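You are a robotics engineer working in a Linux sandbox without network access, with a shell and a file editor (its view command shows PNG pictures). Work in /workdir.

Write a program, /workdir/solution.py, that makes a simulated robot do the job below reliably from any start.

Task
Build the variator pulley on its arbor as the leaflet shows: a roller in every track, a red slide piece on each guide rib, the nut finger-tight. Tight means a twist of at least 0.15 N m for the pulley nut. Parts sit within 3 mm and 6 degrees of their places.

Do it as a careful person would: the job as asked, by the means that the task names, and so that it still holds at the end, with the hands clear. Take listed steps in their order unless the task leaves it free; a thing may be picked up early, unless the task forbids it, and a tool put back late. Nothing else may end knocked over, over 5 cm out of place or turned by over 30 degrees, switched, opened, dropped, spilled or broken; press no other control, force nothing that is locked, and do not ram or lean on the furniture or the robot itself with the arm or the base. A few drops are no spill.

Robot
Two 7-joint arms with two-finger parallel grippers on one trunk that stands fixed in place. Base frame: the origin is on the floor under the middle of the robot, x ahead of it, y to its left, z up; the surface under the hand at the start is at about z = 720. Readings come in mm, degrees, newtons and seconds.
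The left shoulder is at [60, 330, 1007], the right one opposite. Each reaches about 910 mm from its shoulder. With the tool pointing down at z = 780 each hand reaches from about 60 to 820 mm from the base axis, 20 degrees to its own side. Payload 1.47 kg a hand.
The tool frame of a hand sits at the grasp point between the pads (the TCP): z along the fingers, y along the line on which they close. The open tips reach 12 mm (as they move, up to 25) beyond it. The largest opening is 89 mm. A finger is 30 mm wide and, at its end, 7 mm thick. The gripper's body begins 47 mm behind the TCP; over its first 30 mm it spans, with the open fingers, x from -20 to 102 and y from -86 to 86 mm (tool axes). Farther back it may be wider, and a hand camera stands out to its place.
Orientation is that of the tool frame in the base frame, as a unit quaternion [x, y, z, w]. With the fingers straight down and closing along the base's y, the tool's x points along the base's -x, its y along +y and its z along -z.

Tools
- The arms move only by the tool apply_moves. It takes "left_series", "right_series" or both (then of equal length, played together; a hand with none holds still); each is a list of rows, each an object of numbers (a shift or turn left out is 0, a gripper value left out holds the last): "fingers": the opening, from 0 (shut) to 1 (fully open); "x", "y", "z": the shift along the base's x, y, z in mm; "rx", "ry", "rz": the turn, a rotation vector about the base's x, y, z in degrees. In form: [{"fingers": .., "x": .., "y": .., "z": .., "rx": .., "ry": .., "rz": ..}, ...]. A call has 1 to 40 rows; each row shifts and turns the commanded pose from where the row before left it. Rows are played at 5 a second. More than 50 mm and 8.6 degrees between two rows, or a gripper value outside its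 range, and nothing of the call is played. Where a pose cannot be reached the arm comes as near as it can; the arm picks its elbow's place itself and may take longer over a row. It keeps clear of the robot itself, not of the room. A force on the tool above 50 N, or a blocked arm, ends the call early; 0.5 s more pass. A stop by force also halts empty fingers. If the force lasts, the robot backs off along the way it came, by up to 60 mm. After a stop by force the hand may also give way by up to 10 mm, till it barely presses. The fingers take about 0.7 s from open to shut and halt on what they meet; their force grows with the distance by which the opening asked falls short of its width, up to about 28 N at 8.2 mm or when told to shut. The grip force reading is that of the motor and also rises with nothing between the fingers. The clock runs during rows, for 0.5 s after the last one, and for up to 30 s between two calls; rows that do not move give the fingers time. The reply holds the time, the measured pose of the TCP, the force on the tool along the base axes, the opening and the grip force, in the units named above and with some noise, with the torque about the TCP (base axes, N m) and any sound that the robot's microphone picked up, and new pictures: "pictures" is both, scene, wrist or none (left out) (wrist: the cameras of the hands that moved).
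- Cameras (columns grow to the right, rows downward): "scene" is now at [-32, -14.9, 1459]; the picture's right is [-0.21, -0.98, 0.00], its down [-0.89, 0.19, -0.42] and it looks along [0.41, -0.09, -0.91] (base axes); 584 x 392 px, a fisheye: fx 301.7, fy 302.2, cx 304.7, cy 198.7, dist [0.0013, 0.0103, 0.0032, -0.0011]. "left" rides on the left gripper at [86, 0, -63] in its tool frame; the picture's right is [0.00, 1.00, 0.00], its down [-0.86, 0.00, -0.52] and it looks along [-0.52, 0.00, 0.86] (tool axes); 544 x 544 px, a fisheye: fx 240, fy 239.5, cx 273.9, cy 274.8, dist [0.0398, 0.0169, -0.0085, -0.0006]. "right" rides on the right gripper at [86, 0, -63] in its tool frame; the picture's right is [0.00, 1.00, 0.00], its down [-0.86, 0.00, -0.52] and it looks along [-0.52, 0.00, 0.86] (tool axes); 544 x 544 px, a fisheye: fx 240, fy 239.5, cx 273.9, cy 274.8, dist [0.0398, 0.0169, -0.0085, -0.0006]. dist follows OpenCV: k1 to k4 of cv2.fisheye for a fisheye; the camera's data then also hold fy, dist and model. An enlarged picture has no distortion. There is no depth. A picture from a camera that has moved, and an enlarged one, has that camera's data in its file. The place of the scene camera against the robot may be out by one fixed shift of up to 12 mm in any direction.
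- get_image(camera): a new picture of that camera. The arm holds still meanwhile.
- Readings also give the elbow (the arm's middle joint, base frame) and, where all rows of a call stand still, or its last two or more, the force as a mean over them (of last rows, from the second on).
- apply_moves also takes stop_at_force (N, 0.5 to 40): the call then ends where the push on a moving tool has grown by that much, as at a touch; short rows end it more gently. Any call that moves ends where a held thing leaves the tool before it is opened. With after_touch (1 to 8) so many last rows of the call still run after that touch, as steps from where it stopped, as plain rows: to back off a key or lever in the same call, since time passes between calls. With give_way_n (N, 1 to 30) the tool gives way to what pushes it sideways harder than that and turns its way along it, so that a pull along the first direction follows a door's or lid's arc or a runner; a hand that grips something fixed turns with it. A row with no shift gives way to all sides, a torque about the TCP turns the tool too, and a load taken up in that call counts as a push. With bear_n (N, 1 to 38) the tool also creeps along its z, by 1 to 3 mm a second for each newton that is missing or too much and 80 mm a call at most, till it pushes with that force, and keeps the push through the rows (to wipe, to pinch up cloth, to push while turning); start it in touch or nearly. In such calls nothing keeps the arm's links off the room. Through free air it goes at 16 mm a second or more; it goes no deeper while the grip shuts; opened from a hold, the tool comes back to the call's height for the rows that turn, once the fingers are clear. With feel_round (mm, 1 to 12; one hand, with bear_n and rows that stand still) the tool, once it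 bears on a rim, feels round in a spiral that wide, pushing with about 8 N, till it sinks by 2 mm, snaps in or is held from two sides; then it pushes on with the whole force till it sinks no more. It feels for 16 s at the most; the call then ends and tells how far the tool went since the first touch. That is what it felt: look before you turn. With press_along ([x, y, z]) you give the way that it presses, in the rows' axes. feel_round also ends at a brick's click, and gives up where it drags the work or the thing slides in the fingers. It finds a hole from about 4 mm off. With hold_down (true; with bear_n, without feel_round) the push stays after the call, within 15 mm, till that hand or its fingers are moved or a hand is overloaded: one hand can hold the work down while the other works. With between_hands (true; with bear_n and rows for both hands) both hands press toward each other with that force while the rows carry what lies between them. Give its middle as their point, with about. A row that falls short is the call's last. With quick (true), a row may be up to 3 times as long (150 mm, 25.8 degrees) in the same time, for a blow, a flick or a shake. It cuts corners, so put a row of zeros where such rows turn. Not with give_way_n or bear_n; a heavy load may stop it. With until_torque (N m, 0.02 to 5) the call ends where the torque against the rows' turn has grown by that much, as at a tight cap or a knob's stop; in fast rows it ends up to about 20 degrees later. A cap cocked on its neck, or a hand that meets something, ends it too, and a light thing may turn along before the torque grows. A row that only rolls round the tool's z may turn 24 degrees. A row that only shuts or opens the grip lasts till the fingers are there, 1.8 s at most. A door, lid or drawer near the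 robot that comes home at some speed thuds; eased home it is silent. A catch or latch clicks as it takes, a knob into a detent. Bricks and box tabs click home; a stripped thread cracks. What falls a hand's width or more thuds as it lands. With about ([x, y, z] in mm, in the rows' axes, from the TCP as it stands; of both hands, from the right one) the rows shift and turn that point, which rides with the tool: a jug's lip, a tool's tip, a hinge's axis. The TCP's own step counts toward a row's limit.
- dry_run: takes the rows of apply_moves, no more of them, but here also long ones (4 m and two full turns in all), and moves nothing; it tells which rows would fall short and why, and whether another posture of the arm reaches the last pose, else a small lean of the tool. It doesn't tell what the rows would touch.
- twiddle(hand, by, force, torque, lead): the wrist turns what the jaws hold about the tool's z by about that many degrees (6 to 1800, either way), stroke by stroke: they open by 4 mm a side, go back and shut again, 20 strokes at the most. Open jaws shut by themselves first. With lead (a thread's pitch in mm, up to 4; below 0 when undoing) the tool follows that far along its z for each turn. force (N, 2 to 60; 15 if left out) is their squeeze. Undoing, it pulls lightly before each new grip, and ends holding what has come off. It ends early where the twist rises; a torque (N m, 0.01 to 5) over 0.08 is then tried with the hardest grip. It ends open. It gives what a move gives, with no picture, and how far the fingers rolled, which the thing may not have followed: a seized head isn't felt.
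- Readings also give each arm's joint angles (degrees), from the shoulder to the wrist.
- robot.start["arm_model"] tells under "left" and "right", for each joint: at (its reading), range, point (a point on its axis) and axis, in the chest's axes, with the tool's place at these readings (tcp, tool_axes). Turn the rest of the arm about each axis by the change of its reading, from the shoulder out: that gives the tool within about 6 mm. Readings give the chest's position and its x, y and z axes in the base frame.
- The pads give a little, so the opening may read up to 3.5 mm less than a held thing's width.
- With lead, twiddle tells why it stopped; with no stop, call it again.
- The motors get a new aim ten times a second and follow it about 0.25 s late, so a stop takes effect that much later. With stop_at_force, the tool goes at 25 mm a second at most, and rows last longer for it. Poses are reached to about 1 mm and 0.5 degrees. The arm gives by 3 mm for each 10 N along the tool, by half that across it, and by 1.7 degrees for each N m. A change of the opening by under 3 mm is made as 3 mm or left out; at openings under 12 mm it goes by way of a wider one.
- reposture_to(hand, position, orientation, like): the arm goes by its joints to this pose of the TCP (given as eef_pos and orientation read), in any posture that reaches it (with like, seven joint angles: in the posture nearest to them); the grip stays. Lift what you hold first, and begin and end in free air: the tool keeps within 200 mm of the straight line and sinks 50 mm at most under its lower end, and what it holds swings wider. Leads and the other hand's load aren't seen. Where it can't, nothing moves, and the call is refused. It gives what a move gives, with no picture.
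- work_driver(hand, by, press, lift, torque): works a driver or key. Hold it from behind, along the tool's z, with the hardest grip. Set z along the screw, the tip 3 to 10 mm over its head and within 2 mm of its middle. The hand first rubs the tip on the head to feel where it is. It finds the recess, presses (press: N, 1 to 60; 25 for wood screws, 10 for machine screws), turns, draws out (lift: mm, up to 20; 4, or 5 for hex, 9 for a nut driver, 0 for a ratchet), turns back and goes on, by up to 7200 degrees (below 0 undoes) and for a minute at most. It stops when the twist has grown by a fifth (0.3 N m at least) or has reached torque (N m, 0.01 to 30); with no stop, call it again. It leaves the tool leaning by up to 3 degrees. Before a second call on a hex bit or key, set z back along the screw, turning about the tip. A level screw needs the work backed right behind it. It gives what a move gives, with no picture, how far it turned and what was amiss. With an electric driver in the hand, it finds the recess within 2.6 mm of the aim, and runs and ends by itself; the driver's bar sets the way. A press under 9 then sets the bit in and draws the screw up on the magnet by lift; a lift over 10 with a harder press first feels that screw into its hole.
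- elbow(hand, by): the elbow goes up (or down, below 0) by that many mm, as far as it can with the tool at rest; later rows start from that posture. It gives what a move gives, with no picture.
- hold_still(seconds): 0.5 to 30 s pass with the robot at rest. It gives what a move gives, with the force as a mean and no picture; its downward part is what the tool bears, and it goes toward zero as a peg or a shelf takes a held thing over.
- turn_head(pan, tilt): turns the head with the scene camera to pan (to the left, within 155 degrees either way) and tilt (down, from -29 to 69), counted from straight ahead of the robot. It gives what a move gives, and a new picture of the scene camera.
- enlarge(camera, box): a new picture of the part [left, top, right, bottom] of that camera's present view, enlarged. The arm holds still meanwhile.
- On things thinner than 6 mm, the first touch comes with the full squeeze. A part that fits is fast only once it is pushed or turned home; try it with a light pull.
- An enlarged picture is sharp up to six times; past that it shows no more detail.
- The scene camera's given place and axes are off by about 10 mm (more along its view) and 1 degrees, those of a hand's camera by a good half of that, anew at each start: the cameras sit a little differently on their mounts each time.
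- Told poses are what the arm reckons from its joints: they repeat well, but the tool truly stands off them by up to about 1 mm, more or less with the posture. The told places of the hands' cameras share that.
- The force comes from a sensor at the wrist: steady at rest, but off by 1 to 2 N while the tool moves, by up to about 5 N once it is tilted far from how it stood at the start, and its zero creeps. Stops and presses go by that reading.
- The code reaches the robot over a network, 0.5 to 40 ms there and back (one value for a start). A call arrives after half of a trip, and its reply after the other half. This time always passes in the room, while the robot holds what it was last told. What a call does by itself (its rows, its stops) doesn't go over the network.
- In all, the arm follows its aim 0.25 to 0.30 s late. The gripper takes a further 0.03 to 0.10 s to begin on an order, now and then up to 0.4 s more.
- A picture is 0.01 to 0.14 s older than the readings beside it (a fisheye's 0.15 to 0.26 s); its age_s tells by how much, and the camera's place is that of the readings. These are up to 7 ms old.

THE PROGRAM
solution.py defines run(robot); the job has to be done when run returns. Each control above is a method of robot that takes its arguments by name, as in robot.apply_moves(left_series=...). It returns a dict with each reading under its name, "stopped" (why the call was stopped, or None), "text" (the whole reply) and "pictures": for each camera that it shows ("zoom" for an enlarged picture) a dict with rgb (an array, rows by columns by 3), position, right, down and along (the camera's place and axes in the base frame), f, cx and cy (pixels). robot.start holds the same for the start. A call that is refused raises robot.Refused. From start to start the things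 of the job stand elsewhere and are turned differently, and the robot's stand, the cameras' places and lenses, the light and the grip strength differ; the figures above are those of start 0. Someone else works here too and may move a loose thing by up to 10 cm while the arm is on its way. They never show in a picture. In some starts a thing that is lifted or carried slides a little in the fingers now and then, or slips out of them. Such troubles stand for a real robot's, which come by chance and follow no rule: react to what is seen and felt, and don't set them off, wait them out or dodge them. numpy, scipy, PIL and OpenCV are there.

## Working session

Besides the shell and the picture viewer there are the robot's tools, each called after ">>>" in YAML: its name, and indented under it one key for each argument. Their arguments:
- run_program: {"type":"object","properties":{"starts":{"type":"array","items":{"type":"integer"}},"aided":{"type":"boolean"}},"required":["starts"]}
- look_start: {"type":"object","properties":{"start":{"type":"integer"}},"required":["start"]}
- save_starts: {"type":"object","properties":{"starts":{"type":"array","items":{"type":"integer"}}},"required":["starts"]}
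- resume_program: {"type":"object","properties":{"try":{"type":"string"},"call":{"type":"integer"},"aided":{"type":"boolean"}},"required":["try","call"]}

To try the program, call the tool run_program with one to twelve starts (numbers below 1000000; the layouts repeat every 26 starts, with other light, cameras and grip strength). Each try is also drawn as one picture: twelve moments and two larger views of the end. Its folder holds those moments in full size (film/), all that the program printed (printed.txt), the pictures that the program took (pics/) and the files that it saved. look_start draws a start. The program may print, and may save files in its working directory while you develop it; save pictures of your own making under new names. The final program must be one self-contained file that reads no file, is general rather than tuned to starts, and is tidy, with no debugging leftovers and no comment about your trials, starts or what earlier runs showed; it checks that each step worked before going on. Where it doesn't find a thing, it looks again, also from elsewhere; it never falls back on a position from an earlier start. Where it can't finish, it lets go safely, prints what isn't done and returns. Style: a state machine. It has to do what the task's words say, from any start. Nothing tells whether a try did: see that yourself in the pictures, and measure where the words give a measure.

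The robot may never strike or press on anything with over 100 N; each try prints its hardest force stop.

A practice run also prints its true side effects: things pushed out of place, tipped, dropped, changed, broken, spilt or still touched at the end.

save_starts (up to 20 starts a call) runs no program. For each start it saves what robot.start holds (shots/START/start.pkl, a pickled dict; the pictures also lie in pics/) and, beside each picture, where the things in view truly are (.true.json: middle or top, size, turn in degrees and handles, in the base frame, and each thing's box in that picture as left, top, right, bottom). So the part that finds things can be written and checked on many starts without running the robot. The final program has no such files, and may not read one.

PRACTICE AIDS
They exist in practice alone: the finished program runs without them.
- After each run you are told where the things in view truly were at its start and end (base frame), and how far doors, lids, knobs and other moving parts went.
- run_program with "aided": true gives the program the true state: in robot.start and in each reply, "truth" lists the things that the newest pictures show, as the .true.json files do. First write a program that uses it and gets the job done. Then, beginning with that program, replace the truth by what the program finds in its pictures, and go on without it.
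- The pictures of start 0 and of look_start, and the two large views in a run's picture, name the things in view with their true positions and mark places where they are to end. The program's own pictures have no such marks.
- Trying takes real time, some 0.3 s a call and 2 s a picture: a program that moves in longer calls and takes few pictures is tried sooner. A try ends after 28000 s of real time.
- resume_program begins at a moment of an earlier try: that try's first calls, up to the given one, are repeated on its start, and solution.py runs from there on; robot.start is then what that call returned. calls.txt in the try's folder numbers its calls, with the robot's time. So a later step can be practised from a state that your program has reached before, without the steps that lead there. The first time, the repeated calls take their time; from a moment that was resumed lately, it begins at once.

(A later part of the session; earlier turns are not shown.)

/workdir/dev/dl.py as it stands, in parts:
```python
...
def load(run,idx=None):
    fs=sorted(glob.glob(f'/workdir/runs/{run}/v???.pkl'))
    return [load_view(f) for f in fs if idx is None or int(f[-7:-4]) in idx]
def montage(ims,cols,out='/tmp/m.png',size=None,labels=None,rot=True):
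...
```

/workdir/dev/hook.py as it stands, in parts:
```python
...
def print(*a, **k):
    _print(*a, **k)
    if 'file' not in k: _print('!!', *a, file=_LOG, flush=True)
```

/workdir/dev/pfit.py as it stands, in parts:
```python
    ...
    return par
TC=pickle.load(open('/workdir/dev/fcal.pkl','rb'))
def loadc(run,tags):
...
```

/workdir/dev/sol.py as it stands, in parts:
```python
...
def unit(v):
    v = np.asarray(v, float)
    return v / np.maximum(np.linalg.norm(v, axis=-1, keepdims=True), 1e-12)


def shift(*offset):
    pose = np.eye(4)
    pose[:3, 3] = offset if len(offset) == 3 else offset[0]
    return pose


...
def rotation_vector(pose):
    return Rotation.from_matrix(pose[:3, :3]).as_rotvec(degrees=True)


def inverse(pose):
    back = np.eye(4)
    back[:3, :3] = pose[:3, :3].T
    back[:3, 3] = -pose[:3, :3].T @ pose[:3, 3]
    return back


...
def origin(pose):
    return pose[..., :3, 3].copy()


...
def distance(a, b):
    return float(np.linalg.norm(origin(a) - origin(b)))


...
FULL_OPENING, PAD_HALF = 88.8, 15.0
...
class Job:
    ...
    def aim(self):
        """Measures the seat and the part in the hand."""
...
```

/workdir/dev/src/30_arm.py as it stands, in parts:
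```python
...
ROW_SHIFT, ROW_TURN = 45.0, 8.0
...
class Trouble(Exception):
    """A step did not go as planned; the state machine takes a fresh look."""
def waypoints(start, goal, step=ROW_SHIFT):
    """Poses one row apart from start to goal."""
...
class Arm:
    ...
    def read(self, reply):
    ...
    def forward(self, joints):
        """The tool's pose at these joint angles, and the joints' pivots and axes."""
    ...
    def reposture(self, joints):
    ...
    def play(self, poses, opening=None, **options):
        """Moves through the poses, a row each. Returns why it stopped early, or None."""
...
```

```bash
cd /workdir && head -90 runs/017_start22/log.txt | cut -c1-260; tail -2 runs/017_start22/log.txt
```

```text
== PREPARE washer 0 call 0 clock 0 real 0
   view 1 call 4 [ 439. -452. 1004.]
   view 2 call 5 [ 362. -408. 1004.]
   mount d[4.44 2.76 8.48] r[-0.7 0.6 -0.3] 0.45
   view 3 call 9 [ 361.  407. 1005.]
   view 4 call 10 [ 438.  452. 1005.]
   mount d[4.41 -1.73 3.62] r[0.2 -0.2 -0.2] 0.49
== SURVEY washer 0 call 10 clock 15.2 real 17
   leads teal(677,152)1.7 wood(673,-63)1.9 wood(640,381)1.2
   view 6 call 15 [673. -63. 728.]
   view 7 call 18 [673. -63. 728.]
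   locate roller board [646. -79. 728.] [656.8 -75.8 720.1] tilt 0.2 yaw 8.1 score 0.49 t 0.4
   locate pulley board [646. -79. 728.] [658.6 -85.6 718.7] tilt 0.1 yaw 8.1 score 0.19 t 0.3
   leads teal(677,152)1.7 wood(640,381)1.2
   view 8 call 22 [640. 381. 728.]
   view 9 call 25 [640. 381. 728.]
   locate roller board [585. 361. 728.] [581.7 338.7 718.9] tilt 0.2 yaw 2.6 score 0.21 t 0.4
   locate pulley board [585. 361. 728.] [580.8 348.7 718.9] tilt 0.0 yaw 2.6 score 0.42 t 0.3
   leads teal(677,152)1.7 orange(508,296)1.5 black(643,352)1.5
   view 10 call 28 [581. 349. 727.]
   view 11 call 31 [581. 349. 727.]
   locate roller board [568. 361. 728.] [581.8 338.4 718.6] tilt 0.1 yaw 2.5 score 0.22 t 0.4
   locate pulley board [568. 361. 728.] [580.8 348.6 718.4] tilt 0.0 yaw 2.5 score 0.43 t 0.2
   leads teal(677,152)1.7 orange(508,296)1.5 black(643,352)1.5
   view 12 call 34 [677. 152. 731.]
   view 13 call 37 [677. 152. 731.]
   locate arbor [653. 139. 731.] [660.4 132.9 719.7] tilt 0.1 yaw 101.1 score 0.60 t 0.3
   view 14 call 40 [731.   5. 728.]
   leads orange(508,296)1.5 black(643,352)1.5 blue(664,-99)2.5 blue(667,-23)2.4 blue(623,1)2.4 red(750,-114)1.8 steel(822,85)2.2 steel(748,-17)2.1 steel(714,-70)1.9 steel(757,-1)1.7 steel(754,-62)1.3 steel(826,67)1.3 steel(812,100)1.2
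   view 15 call 43 [553. -20. 728.]
   leads orange(508,296)1.5 black(643,352)1.5 blue(664,-99)2.5 blue(667,-23)2.4 blue(623,1)2.4 red(750,-114)1.8 steel(822,85)2.2 steel(748,-17)2.1 steel(714,-70)1.9 steel(757,-1)1.7 steel(754,-62)1.3 steel(826,67)1.3 steel(812,100)1.2 blue(532,-60)2.4 blue(523
   view 16 call 46 [ 574. -168.  729.]
   leads orange(508,296)1.5 black(643,352)1.5 blue(664,-99)2.5 blue(667,-23)2.4 blue(623,1)2.4 red(750,-114)1.8 steel(822,85)2.2 steel(748,-17)2.1 steel(714,-70)1.9 steel(757,-1)1.7 steel(754,-62)1.3 steel(826,67)1.3 steel(812,100)1.2 blue(532,-60)2.4 blue(523
   view 17 call 50 [ 752. -143.  728.]
   leads orange(508,296)1.5 black(643,352)1.5 blue(664,-99)2.5 blue(667,-23)2.4 blue(623,1)2.4 red(750,-114)1.8 steel(822,85)2.2 steel(748,-17)2.1 steel(714,-70)1.9 steel(757,-1)1.7 steel(754,-62)1.3 steel(826,67)1.3 steel(812,100)1.2 blue(532,-60)2.4 blue(523
== CHOOSE washer 0 call 50 clock 60.5 real 69
== PLAN washer 0 call 50 clock 60.5 real 69
   view 18 call 53 [758. -58. 732.]
   view 19 call 56 [758. -58. 732.]
   locate washer [757. -58. 732.] [756.6 -61.8 737.5] tilt 0.3 yaw -3.6 score 0.69 t 0.3
   plan right washer w 26 seat pick [756.8 -61.4 759.0] spin 67 lean 18@67 put [660.7 133.1 791.1] spin 38 lean 18@38 part in tool [-7.   0.  20.4] t 0.6
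== PICK washer 0 call 56 clock 66.6 real 76
== AIM washer 0 call 68 clock 84.4 real 97
   view 20 call 71 [660. 133. 769.]
   track arbor [661.3 133.6 719.9] tilt 0.3 yaw -78.9 d[-0.58 1.04 0.18] r[0.3 -0.0 -0.0] score 0.68
   view 21 call 74 [660. 133. 859.]
   in hand washer d [-0.17  0.08  0.66] r [-0.51  0.06 -0.28] score 0.68
   track arbor [661.3 133.5 720.2] tilt 0.3 yaw -79.0 d[0.13 -0.02 0.29] r[0.3 0.1 -0.0] score 0.61
   put True [661.4 133.4 791.9] spin 35 lean 18@37
== INSERT washer 0 call 74 clock 89.2 real 108
== CHECK washer 0 call 120 clock 147.7 real 219
   view 22 call 124 [661. 133. 769.]
   view 23 call 127 [661. 133. 769.]
   track arbor [661.3 133.7 720.0] tilt 0.3 yaw -79.0 d[-0.22 0.09 -0.14] r[0.3 0.0 -0.0] score 0.66
   confirm washer [661.3 133.6 761.4] tilt 1.1 yaw -76.7 d[0.10 0.20 -1.67] r[-0.8 1.0 2.3] score 0.69
== CHOOSE steel sleeve 1 call 127 clock 153.7 real 225
== PLAN steel sleeve 1 call 127 clock 153.7 real 225
   view 24 call 130 [ 655. -178.  732.]
   view 25 call 133 [ 655. -178.  732.]
   locate steel sleeve [ 658. -176.  732.] [664.2 -177.3 720.1] tilt 8.5 yaw -0.1 score 0.27 t 0.5
   locate nut [ 658. -176.  732.] [662.3 -179.0 720.6] tilt 0.9 yaw 1.6 score 0.63 t 0.9
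   locate steel sleeve [ 675. -170.  732.] [669.8 -174.5 724.2] tilt 21.0 yaw -0.3 score 0.15 t 0.5
   locate nut [ 675. -170.  732.] [670.3 -162.8 718.4] tilt 107.8 yaw 23.3 score 0.21 t 0.9
   locate steel sleeve [ 643. -166.  732.] [645.9 -169.2 718.1] tilt 110.6 yaw -41.2 score 0.19 t 0.5
   locate nut [ 643. -166.  732.] [642.3 -167.3 722.1] tilt 103.3 yaw 39.3 score 0.22 t 0.8
   view 26 call 137 [822.  85. 732.]
   view 27 call 140 [822.  85. 732.]
   locate steel sleeve [844. 110. 732.] [845.0 115.1 725.8] tilt 104.1 yaw -131.9 score 0.19 t 0.6
   locate nut [844. 110. 732.] [844.1 117.7 731.3] tilt 104.2 yaw 9.5 score 0.27 t 1.0
   locate steel sleeve [818.  97. 732.] [824.5 103.0 732.2] tilt 109.8 yaw -116.8 score 0.31 t 0.5
   locate nut [818.  97. 732.] [823.0 97.2 727.6] tilt 27.0 yaw 7.0 score 0.23 t 1.0
   locate steel sleeve [819.  78. 732.] [818.3 76.6 735.0] tilt 89.0 yaw -2.6 score 0.20 t 0.5
   locate nut [819.  78. 732.] [821.5 73.9 737.6] tilt 105.8 yaw -133.8 score 0.41 t 1.0
   locate steel sleeve [860. 100. 732.] [847.5 108.2 731.4] tilt 90.6 yaw -76.6 score 0.19 t 0.5
   locate nut [860. 100. 732.] [840.3 115.9 736.2] tilt 106.3 yaw 38.6 score 0.20 t 1.0
   view 28 call 144 [748. -17. 732.]
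   view 29 call 147 [748. -17. 732.]
   locate washer [755.  -6. 732.] [748.7 -7.2 737.3] tilt 0.2 yaw -2.3 score 0.70 t 0.3
   locate steel sleeve [724. -46. 732.] [727.3 -52.4 719.4] tilt 13.2 yaw 2.4 score 0.14 t 0.5
   locate nut [724. -46. 732.] [718.5 -49.2 725.3] tilt 17.3 yaw 31.0 score 0.13 t 0.9
   view 30 call 150 [714. -70. 732.]
   view 31 call 153 [714. -70. 732.]
   locate steel sleeve [706. -36. 732.] [703.0 -52.2 739.7] tilt 1.2 yaw 0.7 score 0.35 t 0.6
   locate nut [706. -36. 732.] [703.0 -38.0 725.2] tilt 12.7 yaw 45.4 score 0.18 t 0.9
   view 32 call 156 [704. -36. 732.]
   view 33 call 159 [704. -36. 732.]
   locate roller [674. -14. 732.] [667.1 -19.3 736.0] tilt 90.3 yaw 131.9 score 0.69 t 0.7
   locate roller [663. -21. 732.] [667.1 -19.3 736.0] tilt 90.4 yaw -56.9 score 0.69 t 0.5
   locate steel sleeve [725. -38. 732.] [731.5 -44.7 721.2] tilt 78.5 yaw -12.2 score 0.48 t 0.4
   locate nut [725. -38. 732.] [746.8 -40.2 729.5] tilt 112.6 yaw -69.5 score 0.16 t 0.8
== WITHDRAW steel sleeve 1 call 472 clock 706.4 real 915
!! built 1
```

```bash
cd /workdir && cat > dev/mv <<'E'
#!/usr/bin/env python3
"""dev/mv run a b: compact list of calls"""
import sys,re,glob
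r=glob.glob(f'/workdir/runs/{sys.argv[1]}')[0];a,b=int(sys.argv[2]),int(sys.argv[3]);J=len(sys.argv)>4
for l in open(r+'/moves.txt'):
    try: n=int(l.split()[0])
    except: continue
    if a<=n<=b and 'enlarge' not in l:
        l=l.rstrip().replace("apply_moves ","").replace("'","").replace(", ",",").replace(": ","=").replace('stop_at_force','saf')
        l=re.sub(r'\{hand=\w+,position.*?\}','',l)
        if not J: l=re.sub(r' \[(-?[\d.]+,){6}-?[\d.]+\]','',l)
        print(l[:330])
E
chmod +x dev/mv; dev/mv 017_start22 57 122; dev/py <<'E'
V=load('017_start22',[5,18,20,21,22,30,31,32,26])
montage([v.rgb for v in V if v.n>5],4,size=400,labels=[v.n for v in V if v.n>5]); print(V[0].rgb.shape)
E
```

```text
57 72.0 reposture_to right  -> [757.3,-61.1,880.0] [-0.8,0.2,-0.3] [-0.05,-0.1,-0.02] 88.8 0.1
58 73.3 right {rows=3,sum=[-0.5,-0.4,-91.0,-0.1,-0.2,-0.2],f=[31.0]} -> [756.2,-61.2,788.9] [-0.5,0.2,-0.3] [-0.04,-0.08,-0.03] 30.7 0.1
59 74.2 right {rows=1,sum=[0.6,-0.2,-7.9,0.0,0.2,0.3],f=[]} -> [757.2,-62.0,781.7] [-0.4,0.2,0.1] [-0.03,-0.06,-0.02] 30.7 0.1
60 75.1 right {rows=1,sum=[-0.4,0.6,-0.7,0.0,-0.3,-0.3],f=[]} -> [757.1,-60.8,781.0] [-0.3,0.1,0.1] [-0.02,-0.06,-0.02] 30.7 0.1
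61 75.9 right {rows=1,sum=[-0.3,-0.6,0.0,0.1,0.3,0.3],f=[]} -> [756.0,-62.0,780.6] [-0.2,0.0,-0.1] [-0.01,-0.05,-0.02] 30.7 0.2
62 77.4 right {rows=1,sum=[0.8,0.6,0.4,0.0,-0.3,-0.3],f=[]} -> [756.0,-61.0,780.4] [-0.4,0.5,0.1] [-0.09,-0.08,-0.02] 30.7 0.0
63 78.1 right {rows=1,sum=[0.8,-0.4,0.6,0.0,0.2,0.3],f=[]} -> [757.8,-61.8,781.1] [-0.5,0.2,0.0] [-0.05,-0.08,-0.02] 30.7 0.1
64 78.9 right {rows=1,sum=[-1.0,0.4,-0.1,0.0,-0.3,-0.3],f=[]} -> [756.6,-61.6,781.4] [-0.3,0.2,0.1] [-0.05,-0.06,0.0] 30.7 0.0
65 81.0 right {saf=4,rows=8,sum=[0.2,0.2,-22.4,-0.1,0.3,0.3],f=[]} -> [756.3,-61.3,758.7] [-0.5,0.4,0.1] [-0.07,-0.09,-0.02] 30.7 0.0
66 82.0 right {rows=1,sum=[0.0,0.0,0.0,0.0,0.0,0.0],f=[0.0]} -> [756.6,-61.4,758.8] [0.3,0.2,0.3] [-0.07,-0.13,-0.01] 25.7 28.1
67 83.1 right {rows=3,sum=[0.0,0.0,25.0,0.0,0.0,0.0],f=[]} -> [756.5,-61.1,783.4] [-0.5,0.0,-0.5] [0.0,-0.07,-0.01] 25.7 28.4
68 84.4 right {rows=3,sum=[0.1,-0.3,96.6,0.1,-0.1,-0.0],f=[]} -> [756.4,-61.6,879.9] [-0.4,0.0,0.1] [-0.02,-0.08,-0.02] 25.7 28.0
69 86.2 right {rows=5,sum=[-124.1,172.9,37.8,-6.6,4.3,-28.7],f=[]} -> [631.7,111.8,918.3] [-0.2,0.6,-0.4] [-0.08,-0.03,0.01] 25.7 27.8
70 87.2 hold_still right {seconds=0.5} -> [632.4,111.4,917.8] [-0.1,0.4,-0.2] [-0.06,-0.04,0.0] 25.7 27.7
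72 88.2 right {rows=2,sum=[28.3,21.7,-37.8,5.1,-5.7,0.1],f=[]} -> [660.6,133.3,880.9] [-0.2,0.2,0.2] [-0.04,-0.05,-0.02] 25.7 28.5
73 89.2 hold_still right {seconds=0.5} -> [660.4,133.2,880.4] [-0.4,0.6,-0.2] [-0.09,-0.07,-0.03] 25.7 28.0
75 90.2 right {rows=1,sum=[1.0,0.2,-31.2,0.5,-0.2,-3.6],f=[]} -> [662.4,134.4,853.4] [0.1,0.9,1.1] [-0.12,0.01,-0.02] 25.7 27.8
76 90.9 right {rows=1,sum=[-1.0,-1.0,-10.2,0.1,0.5,-0.0],f=[]} -> [660.2,132.6,839.3] [0.0,2.1,0.2] [-0.07,-0.03,-0.01] 25.7 27.7
77 91.8 right {rows=1,sum=[1.2,0.8,3.9,0.2,-0.2,-0.1],f=[]} -> [662.3,133.4,842.8] [-0.2,0.6,-0.5] [-0.07,-0.05,-0.01] 25.7 28.0
78 92.5 right {rows=1,sum=[-0.9,-0.0,0.4,-0.1,-0.0,0.0],f=[]} -> [660.8,133.2,843.6] [0.1,0.6,-0.3] [-0.09,-0.01,-0.01] 25.7 28.0
79 93.3 right {rows=1,sum=[0.6,0.2,-0.4,-0.2,-0.1,0.0],f=[]} -> [662.0,133.3,842.7] [-0.3,0.5,-0.2] [-0.08,-0.06,-0.02] 25.7 28.0
80 94.2 right {rows=1,sum=[-0.6,0.1,0.5,0.4,-0.1,0.1],f=[]} -> [660.7,133.1,843.1] [0.1,0.7,-0.2] [-0.09,-0.01,-0.02] 25.7 28.1
81 94.9 right {rows=1,sum=[0.7,0.3,0.1,-0.2,0.3,-0.1],f=[]} -> [661.9,133.5,844.0] [-0.3,0.5,-0.6] [-0.06,-0.07,-0.03] 25.7 28.3
82 96.6 right {saf=3,rows=40,sum=[-0.4,-0.1,-39.3,-0.1,-0.1,0.0],f=[]} -> [661.5,133.1,840.6] [-0.2,0.4,-0.4] [-0.07,-0.01,-0.01] 25.7 27.5 stopped in row 6 (right hand)=the force on the tool changed by as much as was asked; the commanded pose now lies on the rows line,as far along as the tool got
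83 97.5 right {rows=1,sum=[-0.1,0.3,6.6,-0.2,-0.2,0.0],f=[]} -> [661.8,134.1,847.2] [-0.1,0.7,-0.3] [-0.1,-0.04,-0.02] 25.7 28.2
84 98.2 right {rows=1,sum=[-0.4,-0.7,-4.0,0.3,-0.1,-0.0],f=[]} -> [660.9,133.4,843.8] [-0.1,0.5,-0.2] [-0.07,-0.01,0.0] 25.7 28.0
85 99.0 right {rows=1,sum=[0.5,-0.0,-0.6,-0.3,0.4,0.0],f=[]} -> [662.3,133.5,843.0] [-0.2,0.6,-0.3] [-0.08,-0.06,-0.01] 25.7 28.2
86 99.7 right {rows=1,sum=[-0.9,-0.1,0.2,0.3,-0.0,-0.0],f=[]} -> [660.5,133.3,842.8] [-0.1,0.3,-0.4] [-0.04,-0.04,-0.01] 25.7 27.7
87 100.5 right {rows=1,sum=[0.9,0.1,0.4,0.3,-0.1,-0.0],f=[]} -> [661.5,133.2,842.9] [0.1,0.6,-0.1] [-0.1,0.0,-0.01] 25.7 28.1
88 102.4 right {saf=3,rows=40,sum=[-0.1,0.1,-40.0,-0.1,-0.1,-0.1],f=[]} -> [661.2,133.1,840.1] [-0.6,0.2,0.1] [-0.08,-0.01,-0.01] 25.7 27.5 stopped in row 7 (right hand)=the force on the tool changed by as much as was asked; the commanded pose now lies on the rows line,as far along as the tool got
89 103.3 right {rows=1,sum=[0.2,0.3,7.1,-0.2,-0.2,-0.1],f=[]} -> [662.5,133.6,847.3] [-0.1,0.6,-0.2] [-0.1,-0.04,-0.02] 25.7 28.2
90 104.2 right {rows=1,sum=[-0.6,-0.1,-4.1,-0.2,-0.2,0.0],f=[]} -> [661.4,133.4,843.3] [-0.1,0.6,-0.1] [-0.09,-0.02,-0.01] 25.7 28.3
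91 104.9 right {rows=1,sum=[0.5,0.1,-0.1,0.4,0.4,-0.1],f=[]} -> [661.5,133.5,843.6] [0.2,0.2,-0.2] [-0.04,0.01,0.01] 25.7 27.9
92 105.6 right {rows=1,sum=[0.4,0.0,-0.4,-0.2,-0.1,0.0],f=[]} -> [662.7,133.7,843.4] [-0.2,0.7,-0.4] [-0.09,-0.06,-0.03] 25.7 28.3
93 106.4 right {rows=1,sum=[-0.8,-0.2,-0.2,-0.2,-0.1,0.0],f=[]} -> [660.9,134.3,843.2] [-0.5,0.2,-0.2] [-0.03,-0.09,-0.01] 25.7 27.8
94 107.3 right {rows=1,sum=[1.0,-0.8,-0.0,0.2,-0.0,0.1],f=[]} -> [662.2,132.6,842.4] [0.0,0.6,-0.4] [-0.08,-0.02,-0.02] 25.7 27.9
95 108.0 right {rows=1,sum=[-0.3,0.9,0.8,-0.2,-0.2,0.0],f=[]} -> [662.3,133.6,844.0] [0.0,0.4,-0.4] [-0.06,-0.02,-0.01] 25.7 27.8
96 109.9 right {saf=3,rows=40,sum=[-0.3,-0.1,-39.3,0.2,0.4,0.0],f=[]} -> [662.1,134.2,840.9] [-0.1,0.5,0.2] [-0.08,-0.03,-0.01] 25.7 27.4 stopped in row 7 (right hand)=the force on the tool changed by as much as was asked; the commanded pose now lies on the rows line,as far along as the tool got
97 110.8 right {rows=1,sum=[-0.2,-0.7,6.3,0.4,0.4,0.0],f=[]} -> [661.3,132.8,846.8] [0.0,0.7,-0.1] [-0.11,-0.01,-0.02] 25.7 27.6
98 111.5 right {rows=1,sum=[-0.5,0.5,-3.6,-0.1,-0.0,0.0],f=[]} -> [661.5,134.2,844.7] [-0.2,0.5,-0.1] [-0.08,-0.04,-0.01] 25.7 28.1
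99 112.2 right {rows=1,sum=[-0.7,-0.9,-1.5,-0.2,-0.1,0.0],f=[]} -> [660.4,132.8,842.3] [0.1,0.8,-0.2] [-0.11,0.01,-0.02] 25.7 27.9
100 113.0 right {rows=1,sum=[0.4,0.5,0.9,-0.2,-0.1,0.0],f=[]} -> [661.2,133.1,843.6] [0.0,0.5,-0.5] [-0.06,-0.03,0.0] 25.7 27.7
101 113.7 right {rows=1,sum=[-0.4,0.2,-0.4,0.4,-0.1,0.1],f=[]} -> [660.9,133.1,843.2] [-0.1,0.3,-0.2] [-0.03,-0.03,0.0] 25.7 27.8
102 115.1 right {saf=3,rows=40,sum=[-0.1,0.1,-39.4,-0.2,0.2,0.0],f=[]} -> [661.0,133.4,839.6] [-0.1,0.4,0.0] [-0.06,-0.02,0.0] 25.7 28.4 stopped in row 4 (right hand)=the force on the tool changed by as much as was asked; the commanded pose now lies on the rows line,as far along as the tool got
103 115.9 right {rows=1,sum=[-0.2,-0.1,7.6,-0.2,0.4,0.1],f=[]} -> [660.4,133.1,847.1] [-0.1,0.6,-0.4] [-0.09,-0.03,-0.01] 25.7 28.0
104 116.6 right {rows=1,sum=[1.1,-0.3,-3.9,-0.2,-0.2,0.0],f=[]} -> [661.9,133.1,844.6] [-0.2,0.5,-0.4] [-0.07,-0.05,-0.02] 25.7 27.8
105 117.4 right {rows=1,sum=[-0.4,-0.3,-1.4,0.3,-0.1,-0.4],f=[]} -> [661.1,132.2,842.2] [0.0,0.6,-0.3] [-0.08,-0.03,-0.02] 25.7 27.5
106 118.1 right {rows=1,sum=[0.4,0.6,1.0,-0.2,-0.1,0.0],f=[]} -> [661.1,134.1,843.8] [-0.4,0.9,-0.3] [-0.12,-0.08,-0.03] 25.7 27.8
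107 118.8 right {rows=1,sum=[0.4,-1.3,-0.6,0.2,-0.0,0.1],f=[]} -> [661.8,132.0,842.9] [-0.1,0.5,-0.4] [-0.06,-0.03,-0.01] 25.7 28.2
108 119.6 right {rows=1,sum=[-0.3,0.8,0.3,-0.2,0.1,0.1],f=[]} -> [661.9,132.1,842.8] [0.0,0.3,-0.5] [-0.04,-0.02,0.0] 25.7 27.8
109 120.3 right {rows=1,sum=[-0.4,0.7,0.4,-0.2,0.1,0.1],f=[]} -> [661.0,133.2,844.1] [0.2,0.3,-0.2] [-0.05,0.0,0.0] 25.7 27.9
110 128.9 right {saf=3,rows=40,sum=[0.4,-0.3,-39.4,0.2,-0.0,-0.0],f=[]} -> [660.8,133.1,803.0] [-0.1,0.4,-0.1] [-0.07,-0.03,0.0] 25.7 27.6
111 130.1 right {saf=3,rows=13,sum=[0.7,-0.3,-11.1,0.3,-0.0,-0.0],f=[]} -> [661.2,133.4,803.5] [-0.4,0.3,-0.2] [-0.06,-0.03,0.0] 25.7 28.0 stopped in row 4 (right hand)=the force on the tool changed by as much as was asked; the commanded pose now lies on the rows line,as far along as the tool got
112 131.0 right {rows=1,sum=[0.3,-0.6,43.7,0.2,-0.0,0.1],f=[]} -> [662.6,132.1,848.2] [-0.2,0.1,-0.1] [0.0,-0.04,0.0] 25.7 27.9
113 131.9 right {rows=1,sum=[-1.4,1.9,-5.0,-0.3,0.1,0.0],f=[]} -> [660.2,134.5,842.3] [-0.1,0.4,-0.1] [-0.06,-0.02,0.0] 25.7 28.0
114 132.7 right {rows=1,sum=[1.0,-0.5,0.9,-0.1,-0.0,0.0],f=[]} -> [661.9,133.6,843.9] [-0.1,0.4,-0.4] [-0.06,-0.04,-0.01] 25.7 27.9
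115 133.4 right {rows=1,sum=[-0.7,0.4,-0.7,0.3,-0.0,-0.0],f=[]} -> [661.2,134.2,842.8] [-0.2,0.2,0.0] [-0.03,-0.03,0.0] 25.7 28.1
116 141.9 right {saf=3,rows=40,sum=[0.0,-0.2,-39.9,-0.2,0.0,0.0],f=[]} -> [661.0,134.0,801.9] [-0.2,0.4,-0.3] [-0.05,-0.06,-0.01] 25.7 27.7
117 144.7 right {saf=3,rows=11,sum=[0.2,-0.0,-10.0,0.2,-0.0,-0.0],f=[]} -> [661.4,134.2,792.7] [-0.1,0.2,-0.3] [-0.03,-0.03,0.01] 25.7 27.9
118 145.6 right {rows=1,sum=[0.0,0.0,0.0,0.0,0.0,0.0],f=[31.0]} -> [661.5,134.2,792.8] [-0.1,0.4,-0.3] [-0.05,-0.02,0.0] 30.4 0.1
119 146.8 right {rows=3,sum=[0.1,-0.2,25.0,0.0,0.0,0.0],f=[]} -> [661.2,133.9,816.9] [0.1,0.3,-0.2] [-0.04,0.0,0.0] 30.4 0.1
120 147.7 right {rows=2,sum=[0.3,0.3,63.1,0.0,-0.1,0.0],f=[]} -> [661.4,133.5,880.9] [-0.2,0.5,-0.8] [-0.06,-0.06,-0.01] 30.4 0.1
121 148.9 right {rows=1,sum=[0.0,0.0,0.0,0.0,0.0,0.0],f=[88.8]} -> [661.9,134.0,881.3] [0.1,0.7,-0.2] [-0.1,0.0,-0.01] 88.8 0.1
122 150.2 right {rows=2,sum=[-73.2,34.8,16.0,-4.8,6.9,0.0],f=[]} -> [588.4,168.7,896.7] [0.2,-0.1,-0.2] [0.0,0.02,0.02] 88.8 0.1
(584, 584, 3)
```

View /tmp/m.png

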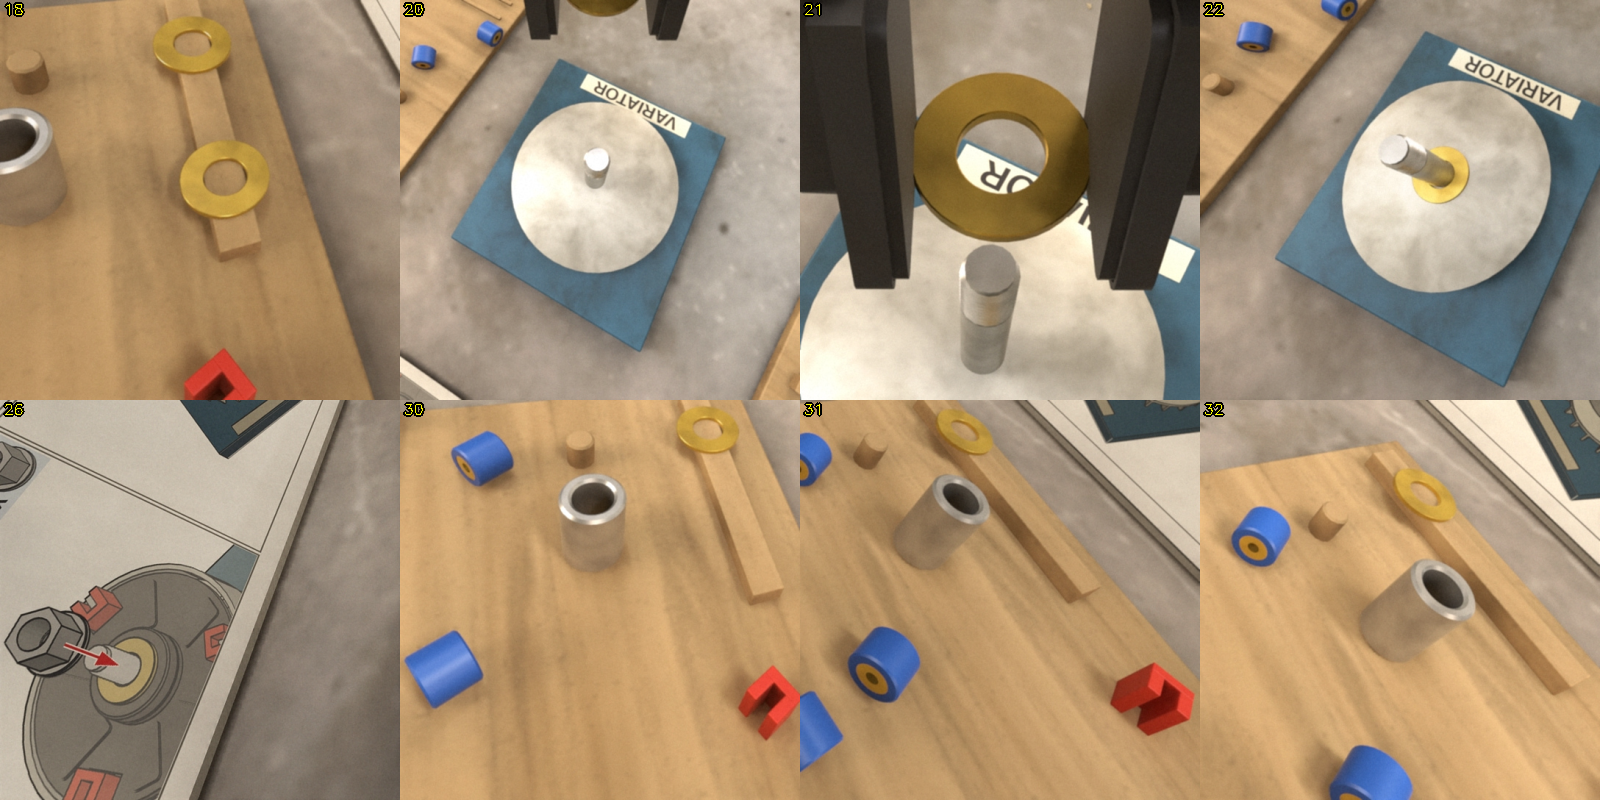

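```bash
cd /workdir/dev && cat > ed.py <<'E'
def ed(f,*pairs):
    import glob
    p=glob.glob(f'/workdir/dev/src/{f}*.py')[0] if f[0].isdigit() else '/workdir/dev/'+f
    s=open(p).read()
    for a,b in zip(pairs[::2],pairs[1::2]):
        if isinstance(a,tuple):
            assert s.count(a[0])==1,(s.count(a[0]),a[0]); i=s.index(a[0]); j=s.index(a[1],i+1) if a[1] else len(s); s=s[:i]+b+s[j:]
        else:
            assert s.count(a)==1,(s.count(a),a); s=s.replace(a,b)
    open(p,'w').write(s)
E
python3 - <<'E'
from ed import ed
ed('30',"        self.read(robot.start)\n","        self.read(robot.start)\n        self.aim = self.pose\n",
('    def reposture','    def travel'),'''    def reposture(self, joints):
        pose = self.forward(joints)[0]
        quaternion = Rotation.from_matrix(pose[:3, :3]).as_quat()
        try:
            stop = self.read(self.robot.reposture_to(hand=self.name, position=origin(pose).tolist(),
                                                     orientation=quaternion.tolist(), like=joints.tolist()))["stopped"]
        except self.robot.Refused as refusal:
            stop = refusal
        self.aim = self.pose if stop else pose
        if stop:
            raise Trouble(f"the {self.name} arm could not change its posture: {stop}")

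''',
'''        if distance(self.pose, goal) > 3 or len(waypoints(self.pose, goal)) > 1:
            self.go(goal)''','''        else:
            self.go(goal)''',
('    def play','    def rest_for'),'''    def play(self, poses, opening=None, **options):
        """Moves through the poses, a row each. Returns why it stopped early, or None.

        The rows are steps of the commanded pose, so the arm keeps a reckoning of that as its aim.
        """
        for first in range(0, len(poses), 40):
            rows = []
            for pose in poses[first:first + 40]:
                step = np.r_[origin(pose) - origin(self.aim), rotation_vector(pose @ inverse(self.aim))]
                rows.append(dict(zip(("x", "y", "z", "rx", "ry", "rz"), step.round(4).tolist())))
                self.aim = pose
            if opening is not None:
                rows[0]["fingers"] = float(np.clip(opening / FULL_OPENING, 0, 1))
            stop = self.read(self.robot.apply_moves(**{self.name + "_series": rows}, **options))["stopped"]
            if stop:
                return stop
        return None

    def go(self, *goals, opening=None, step=ROW_SHIFT):
        """Moves through free air."""
        stop = self.play([row for a, b in zip((self.aim, *goals), goals) for row in waypoints(a, b, step)], opening)
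        if stop or distance(self.pose, self.aim) > 12:
            self.aim = self.pose
            raise Trouble(f"the {self.name} arm stopped: {stop or 'it fell short'}")

    def feel(self, goal, force, step=2.0):
        """Moves slowly to the goal. Returns whether it met something on the way."""
        way = unit(origin(goal) - origin(self.aim))
        met = bool(self.play(waypoints(self.aim, goal, step), stop_at_force=force))
        if met:
            self.aim = shift(way * ((origin(self.pose) - origin(goal)) @ way)) @ goal
        return met

    def grip(self, opening):
        self.play([self.aim], opening)

''')
E
./mk 017_start22 74 -e '
def ON_RESUME(job):
    A=job.arm; A.aim=A.pose; put=job.carry.put; robot=job.robot
    A.reposture(A.posture(raised(put,90))); 
    def e(): return origin(A.pose)-origin(A.aim)
    for f,step in ((3,1),(3,1),(2,1),(2,1),(1.2,1),(1.2,1),(3,3),(2,3),(2,3),(1.2,3),(2,5),(2,5)):
        A.go(raised(put,85)); e0=e(); m=A.feel(raised(put,70),f,step); log("free",f,step,m,e0,e())
    for dx,dy in ((0,0),(0,0),(0,0),(-1,0),(-1,0),(1,0),(0,1),(0,-1),(-2,0),(0,2),(0,-2)):
        p=shift(dx,dy,0)@put
        A.go(at(A.aim,[*origin(A.aim)[:2],put[2,3]+58]),step=10);A.go(raised(p,58),step=10); m=A.feel(raised(p,35),4,2); log("in",dx,dy,m,origin(A.pose)-origin(put),A.force)
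    for dx,dy in ((0,0),(1,0),(0,2)):
        p=shift(dx,dy,0)@put
        A.go(at(A.aim,[*origin(A.aim)[:2],put[2,3]+58]),step=10);A.go(raised(p,53),step=10); m=A.play([A.aim]*4,bear_n=3,press_along=[0,0,-1]); A.aim=at(A.aim,[*origin(A.aim)[:2],A.pose[2,3]]); log("bear",dx,dy,m,origin(A.pose)-origin(put),A.force)
    A.go(at(A.aim,[*origin(A.aim)[:2],put[2,3]+88]),step=10); log(e()); job.line_up([])
    job.state=State.DONE
'
```

```text
(no output)
```

>>> resume_program:
  try: "017_start22"
  call: 74

```text
start 22: the program ran to its end; ended at 191 s after 71 calls; force stops 0; side effects: va washer1 is still touched; picture: runs/018_start22/film.png
truly, at the start (base frame, mm): pulley arbor middle [660.0, 133.0, 769.0], turned -79.0 degrees; pulley washer middle [749.0, -7.0, 737.0], turned -82.0 degrees; pulley washer middle [757.0, -62.0, 737.0], turned -82.0 degrees; steel sleeve middle [703.0, -55.0, 743.0], turned 49.0 degrees; sliding pulley middle [503.0, 301.0, 751.0], turned -29.0 degrees; roller weight middle [623.0, 5.0, 736.0], turned 97.0 degrees; roller weight middle [635.0, -107.0, 736.0], turned -72.0 degrees; roller weight middle [665.0, -95.0, 736.0], turned -149.0 degrees; roller weight middle [667.0, -19.0, 736.0], turned -140.0 degrees; roller weight middle [523.0, -114.0, 726.0], turned 32.0 degrees; roller weight middle [533.0, -58.0, 736.0], turned -173.0 degrees; slide piece middle [581.0, -188.0, 728.0], turned 3.0 degrees; slide piece middle [802.0, -153.0, 728.0], turned -18.0 degrees; slide piece middle [752.0, -120.0, 736.0], turned -148.0 degrees; ramp plate middle [645.0, 352.0, 741.0], turned -87.0 degrees; pulley nut middle [662.0, -179.0, 726.0], turned 151.0 degrees
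truly, at the end (base frame, mm): pulley arbor middle [660.0, 133.0, 769.0], turned -79.0 degrees; pulley washer middle [749.0, -7.0, 737.0], turned -82.0 degrees; pulley washer middle [661.0, 133.0, 855.0], turned -113.0 degrees; steel sleeve middle [703.0, -55.0, 743.0], turned 49.0 degrees; sliding pulley middle [503.0, 301.0, 751.0], turned -29.0 degrees; roller weight middle [623.0, 5.0, 736.0], turned 97.0 degrees; roller weight middle [634.0, -107.0, 736.0], turned -72.0 degrees; roller weight middle [664.0, -95.0, 736.0], turned -149.0 degrees; roller weight middle [667.0, -19.0, 736.0], turned -140.0 degrees; roller weight middle [523.0, -114.0, 726.0], turned 32.0 degrees; roller weight middle [533.0, -58.0, 736.0], turned -173.0 degrees; slide piece middle [581.0, -188.0, 728.0], turned 3.0 degrees; slide piece middle [802.0, -153.0, 728.0], turned -18.0 degrees; slide piece middle [751.0, -120.0, 736.0], turned -148.0 degrees; ramp plate middle [645.0, 352.0, 741.0], turned -87.0 degrees; pulley nut middle [662.0, -179.0, 726.0], turned 151.0 degrees
built 0
```

```bash
cd /workdir; cat runs/018*/log.txt; dev/mv '018*' 58 72
```

```text
free 3 1 False [ 0.54 -0.59 -0.52] [ 0.14  0.31 -0.32]
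free 3 1 False [-0.06 -0.09 -0.72] [ 0.04 -0.09 -0.32]
free 2 1 False [ 0.34 -0.09 -0.22] [-0.66 -0.09 -1.12]
free 2 1 False [ 0.34  0.11 -0.32] [-0.26 -0.19 -0.12]
free 1.2 1 False [-0.46 -0.39 -0.62] [ 0.14  0.11 -0.22]
free 1.2 1 False [ 0.14  0.01 -0.62] [ 0.14 -0.09 -0.82]
free 3 3 False [ 0.14 -0.39 -0.82] [ 0.24 -0.39 -0.62]
free 2 3 False [-0.46  0.01  0.08] [-0.26 -0.09 -0.42]
free 2 3 False [-0.06 -0.19 -0.52] [ 0.04 -0.19 -0.62]
free 1.2 3 False [-0.26 -0.09 -0.72] [ 0.04  0.01 -0.32]
free 2 5 False [-0.06 -0.59 -0.92] [ 0.04 -0.29 -0.02]
free 2 5 False [-0.26  0.51 -0.72] [-0.36  0.21 -0.42]
in 0 0 False [-0.56  0.01 34.48] [ 0.1  0.3 -0.1]
in 0 0 False [-0.46 -0.19 34.88] [-0.1  0.4 -0.3]
in 0 0 False [-0.36 -0.29 34.88] [-0.1  0.3 -0.3]
in -1 0 False [-1.46 -0.09 35.48] [-0.1  0.5 -0.1]
in -1 0 False [-1.26  0.01 35.98] [0.  0.5 0.3]
in 1 0 True [ 1.14  0.11 48.88] [-0.4  0.3  0.7]
in 0 1 True [-0.06  0.71 48.38] [-0.2  0.4  0. ]
in 0 -1 False [-0.76 -0.79 35.58] [-0.1  0.3  0. ]
in -2 0 True [-1.56 -0.29 37.18] [ 1.5  0.3 -0.2]
in 0 2 True [-0.16  2.31 48.78] [-0.1 -0.1  0.2]
in 0 -2 True [ 0.14 -1.59 48.68] [-0.3  0.4  0.5]
bear 0 0 None [-0.06 -0.09 48.48] [-1.8 -1.6  3.4]
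bear 1 0 None [ 0.94  0.21 48.68] [-0.9 -0.4  3.3]
bear 0 2 None [ 0.54  2.11 48.68] [-0.7 -0.7  4.1]
[-0.56 -0.29 -3.62]
   view 1 call 71 [661. 133. 854.]
   in hand washer d [ 0.23 -0.01 -0.19] r [-0.2  -1.3   0.14] score 0.69
   track arbor [660.5 133.4 719.9] tilt 0.2 yaw -78.9 d[-0.02 -0.77 -0.29] r[0.2 -0.0 0.1] score 0.47
   put True [660.1 132.9 791.8] spin 38 lean 19@40
!! built 0
58 179.7 right {saf=4,rows=12,sum=[0.0,0.0,-23.0,0.0,0.0,0.0],f=[]} -> [661.5,131.8,840.6] [-0.3,0.4,0.5] [-0.05,-0.06,-0.02] 25.7 27.6 stopped in row 8 (right hand)=the force on the tool changed by as much as was asked; the commanded pose now lies on the rows line,as far along as the tool got
59 180.5 right {rows=1,sum=[0.0,0.0,9.3,0.0,0.0,0.0],f=[]} -> [660.7,131.4,849.6] [0.3,0.2,-0.3] [-0.02,0.01,0.01] 25.7 27.8
60 181.2 right {rows=1,sum=[0.0,2.0,-5.0,0.0,0.0,0.0],f=[]} -> [661.2,133.8,845.3] [-0.1,0.3,-0.1] [-0.04,-0.04,-0.01] 25.7 28.0
61 182.6 right {bear_n=3,press_along=[0,0,-1],rows=4,sum=[0.0,0.0,0.0,0.0,0.0,0.0],f=[]} -> [661.3,133.3,840.4] [-1.8,-1.6,3.4] [-0.02,0.06,0.02] 25.7 27.6
62 183.3 right {rows=1,sum=[0.0,0.0,9.5,0.0,0.0,0.0],f=[]} -> [660.9,133.0,847.1] [0.2,-0.1,-0.4] [0.01,0.0,0.01] 25.7 28.2
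63 184.1 right {rows=1,sum=[1.0,0.0,-5.0,0.0,0.0,0.0],f=[]} -> [662.0,133.4,842.3] [0.1,0.1,-0.2] [-0.01,-0.02,0.0] 25.7 28.3
64 185.4 right {bear_n=3,press_along=[0,0,-1],rows=4,sum=[0.0,0.0,0.0,0.0,0.0,0.0],f=[]} -> [662.3,133.6,840.6] [-0.9,-0.4,3.3] [-0.07,0.03,-0.01] 25.7 28.0
65 186.1 right {rows=1,sum=[0.0,0.0,9.3,0.0,0.0,0.0],f=[]} -> [662.1,133.5,846.3] [-0.1,0.2,-0.3] [-0.03,-0.03,0.0] 25.7 28.0
66 187.0 right {rows=1,sum=[-1.0,2.0,-5.0,0.0,0.0,0.0],f=[]} -> [661.2,135.7,841.9] [0.1,0.4,0.2] [-0.07,0.0,0.01] 25.7 28.0
67 188.3 right {bear_n=3,press_along=[0,0,-1],rows=4,sum=[0.0,0.0,0.0,0.0,0.0,0.0],f=[]} -> [661.9,135.5,840.6] [-0.7,-0.7,4.1] [-0.06,0.04,0.01] 25.7 27.8
68 189.7 right {rows=4,sum=[0.0,0.0,39.3,0.0,0.0,0.0],f=[]} -> [660.8,135.1,876.3] [0.0,0.1,-0.6] [-0.01,-0.04,-0.01] 25.7 28.3
69 190.5 right {rows=1,sum=[0.0,-2.0,0.1,0.0,0.0,0.0],f=[]} -> [660.7,132.9,876.3] [-0.2,0.2,-0.2] [-0.03,-0.04,0.0] 25.7 28.1
70 191.5 hold_still right {seconds=0.5} -> [660.8,133.0,876.4] [0.0,0.1,-0.2] [-0.02,-0.02,0.0] 25.7 28.3
```

```bash
cd /workdir/dev && ./mk 017_start22 74 -e '
def ON_RESUME(job):
    A=job.arm; A.aim=A.pose; put=job.carry.put; robot=job.robot
    for dx,dy,n,w in ((1,0,3,3),(0,2,3,3),(-3,0,5,4),(0,-2,5,2),(-0.8,-0.2,3,3)):
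        A.reposture(A.posture(raised(put,80))); 
        p=shift(dx,dy,0)@put
        A.go(raised(p,56),step=10); A.feel(raised(p,45),2,2); m=A.play([A.aim],bear_n=n,feel_round=w,press_along=[0,0,-1]); A.aim=A.pose; log("round",dx,dy,m,origin(A.pose)-origin(put),A.force)
        A.go(at(A.aim,[*origin(A.aim)[:2],put[2,3]+60]),step=10); log(origin(A.pose)-origin(A.aim)); A.rest_for()
        v=A.look([origin(A.pose@job.carry.in_hand)],20); pose_in_hand(WASHER,job.carry.in_hand,v)
    job.state=State.DONE
'
```

```text
(no output)
```

>>> resume_program:
  try: "017_start22"
  call: 74

```text
start 22: the program ran to its end; ended at 191 s after 35 calls; force stops 0; side effects: va washer1 is still touched; picture: runs/019_start22/film.png
truly, at the start (base frame, mm): pulley arbor middle [660.0, 133.0, 769.0], turned -79.0 degrees; pulley washer middle [749.0, -7.0, 737.0], turned -82.0 degrees; pulley washer middle [757.0, -62.0, 737.0], turned -82.0 degrees; steel sleeve middle [703.0, -55.0, 743.0], turned 49.0 degrees; sliding pulley middle [503.0, 301.0, 751.0], turned -29.0 degrees; roller weight middle [623.0, 5.0, 736.0], turned 97.0 degrees; roller weight middle [635.0, -107.0, 736.0], turned -72.0 degrees; roller weight middle [665.0, -95.0, 736.0], turned -149.0 degrees; roller weight middle [667.0, -19.0, 736.0], turned -140.0 degrees; roller weight middle [523.0, -114.0, 726.0], turned 32.0 degrees; roller weight middle [533.0, -58.0, 736.0], turned -173.0 degrees; slide piece middle [581.0, -188.0, 728.0], turned 3.0 degrees; slide piece middle [802.0, -153.0, 728.0], turned -18.0 degrees; slide piece middle [752.0, -120.0, 736.0], turned -148.0 degrees; ramp plate middle [645.0, 352.0, 741.0], turned -87.0 degrees; pulley nut middle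 [662.0, -179.0, 726.0], turned 151.0 degrees
truly, at the end (base frame, mm): pulley arbor middle [659.0, 133.0, 769.0], turned -79.0 degrees; pulley washer middle [749.0, -7.0, 737.0], turned -82.0 degrees; pulley washer middle [657.0, 137.0, 834.0], turned -113.0 degrees; steel sleeve middle [703.0, -55.0, 743.0], turned 49.0 degrees; sliding pulley middle [503.0, 301.0, 751.0], turned -29.0 degrees; roller weight middle [623.0, 5.0, 736.0], turned 97.0 degrees; roller weight middle [634.0, -107.0, 736.0], turned -72.0 degrees; roller weight middle [664.0, -95.0, 736.0], turned -149.0 degrees; roller weight middle [667.0, -19.0, 736.0], turned -140.0 degrees; roller weight middle [523.0, -114.0, 726.0], turned 32.0 degrees; roller weight middle [533.0, -58.0, 736.0], turned -173.0 degrees; slide piece middle [581.0, -188.0, 728.0], turned 3.0 degrees; slide piece middle [802.0, -153.0, 728.0], turned -18.0 degrees; slide piece middle [751.0, -120.0, 736.0], turned -148.0 degrees; ramp plate middle [645.0, 352.0, 741.0], turned -87.0 degrees; pulley nut middle [662.0, -179.0, 726.0], turned 151.0 degrees
built 0
```

```bash
cd /workdir; cat runs/019*/log.txt; grep feel_round runs/019*/moves.txt | sed 's/{.*}//' | cut -c1-600; dev/mv '019*' 1 5
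```

```text
round 1 0 stopped in row 1 (right hand): it sank and bears again, or is held from two sides; the commanded pose is now the measured one [-0.16 -0.49 -2.42] [-0.3  0.3  0.6]
[-0.2  -0.4  -1.12]
   view 1 call 7 [661. 133. 830.]
   in hand washer d [-0.4   0.    0.01] r [-0.82 -6.23  0.21] score 0.71
round 0 2 stopped in row 1 (right hand): it sank and bears again, or is held from two sides; the commanded pose is now the measured one [-0.56 -0.19 -2.82] [-0.7 -0.2  0.8]
[0.3  0.3  0.08]
   view 2 call 14 [661. 134. 830.]
   in hand washer d [-0.04  0.02 -0.42] r [-1.14 -6.69 -0.28] score 0.71
round -3 0 stopped in row 1 (right hand): it sank and bears again, or is held from two sides; the commanded pose is now the measured one [ 0.14  0.71 29.08] [ 0.   0.5 -0.1]
[-0.1  -0.4   0.98]
   view 3 call 21 [661. 133. 831.]
   in hand washer d [-0.02  0.04 -0.66] r [-0.69 -0.42  0.03] score 0.77
round 0 -2 stopped in row 1 (right hand): it sank and bears again, or is held from two sides; the commanded pose is now the measured one [-0.56 -0.59 -2.72] [-0.4  0.2  0.3]
[ 0.   -0.2   0.28]
   view 4 call 28 [661. 133. 830.]
   in hand washer d [ 0.16  0.04 -0.81] r [-0.53  0.28  0.24] score 0.77
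round -0.8 -0.2 None [-1.76 -0.09 -2.22] [ 4.9 -1.2 -1.5]
[-3.    4.    2.98]
   view 5 call 35 [657. 137. 833.]
   in hand washer d [ 0.11  0.03 -0.73] r [-0.15 -0.36 -0.23] score 0.76
!! built 0
4 105.2 apply_moves right  -> [661.2, 132.9, 789.5] [-0.3, 0.3, 0.6] [-0.08, -0.03, -0.01] 25.7 27.7 [37.3, 58.6, 0.6, 63.2, -0.7, 40.0, 3.2] the right tool went since the first touch: [-1.6, -0.2, -51.3] | stopped in row 1 (right hand): it sank and bears again, or is held from two sides; the commanded pose is now the measured one
11 122.5 apply_moves right  -> [660.8, 133.2, 789.1] [-0.7, -0.2, 0.8] [-0.09, -0.03, -0.03] 25.7 28.5 [37.4, 58.9, 0.5, 62.5, -1.5, 40.7, 3.9] the right tool went since the first touch: [-0.6, -2.4, -51.1] | stopped in row 1 (right hand): it sank and bears again, or is held from two sides; the commanded pose is now the measured one
18 145.3 apply_moves right  -> [661.5, 134.1, 821.0] [0.0, 0.5, -0.1] [-0.07, -0.02, 0.0] 25.1 27.4 [37.2, 57.3, 0.9, 59.5, -1.8, 46.5, 4.5] the right tool went since the first touch: [2.3, 0.3, -19.5] | stopped in row 1 (right hand): it sank and bears again, or is held from two sides; the commanded pose is now the measured one
25 158.9 apply_moves right  -> [660.8, 132.8, 789.2] [-0.4, 0.2, 0.3] [-0.06, -0.05, -0.01] 25.1 27.5 [36.9, 58.6, 1.2, 63.2, -2.2, 40.1, 4.2] the right tool went since the first touch: [-0.8, 1.2, -50.7] | stopped in row 1 (right hand): it sank and bears again, or is held from two sides; the commanded pose is now the measured one
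32 187.8 apply_moves right  -> [659.6, 133.3, 789.7] [4.9, -1.2, -1.5] [-0.06, -0.1, 0.02] 25.1 27.8 [37.8, 58.6, 0.4, 63.1, -3.1, 40.5, 6.9] the right tool went since the first touch: [-1.5, -0.3, 0.3]
1 90.1 reposture_to right  -> [660.6,132.7,871.9] [-0.1,0.3,-0.1] [-0.05,-0.03,-0.01] 25.7 28.0
2 92.0 right {rows=3,sum=[1.5,0.4,-24.0,-0.0,0.0,-0.0],f=[]} -> [662.5,133.0,848.3] [-0.2,0.7,-0.4] [-0.09,-0.05,-0.02] 25.7 28.1
3 93.9 right {saf=2,rows=6,sum=[0.0,0.0,-11.0,0.0,0.0,0.0],f=[]} -> [662.8,133.1,840.7] [-0.1,0.4,0.4] [-0.06,-0.03,-0.01] 25.7 28.1 stopped in row 6 (right hand)=the force on the tool changed by as much as was asked; the commanded pose now lies on the rows line,as far along as the tool got
4 105.2 right {bear_n=3,feel_round=3,press_along=[0,0,-1],rows=1,sum=[0.0,0.0,0.0,0.0,0.0,0.0],f=[]} -> [661.2,132.9,789.5] [-0.3,0.3,0.6] [-0.08,-0.03,-0.01] 25.7 27.7 the right tool went since the first touch=[-1.6,-0.2,-51.3] | stopped in row 1 (right hand)=it sank and bears again,or is held from two sides; the commanded pose
5 107.1 right {rows=7,sum=[0.0,0.0,62.4,0.0,0.0,0.0],f=[]} -> [661.0,132.5,850.8] [-0.3,0.4,-0.6] [-0.06,-0.06,-0.02] 25.7 27.9
```

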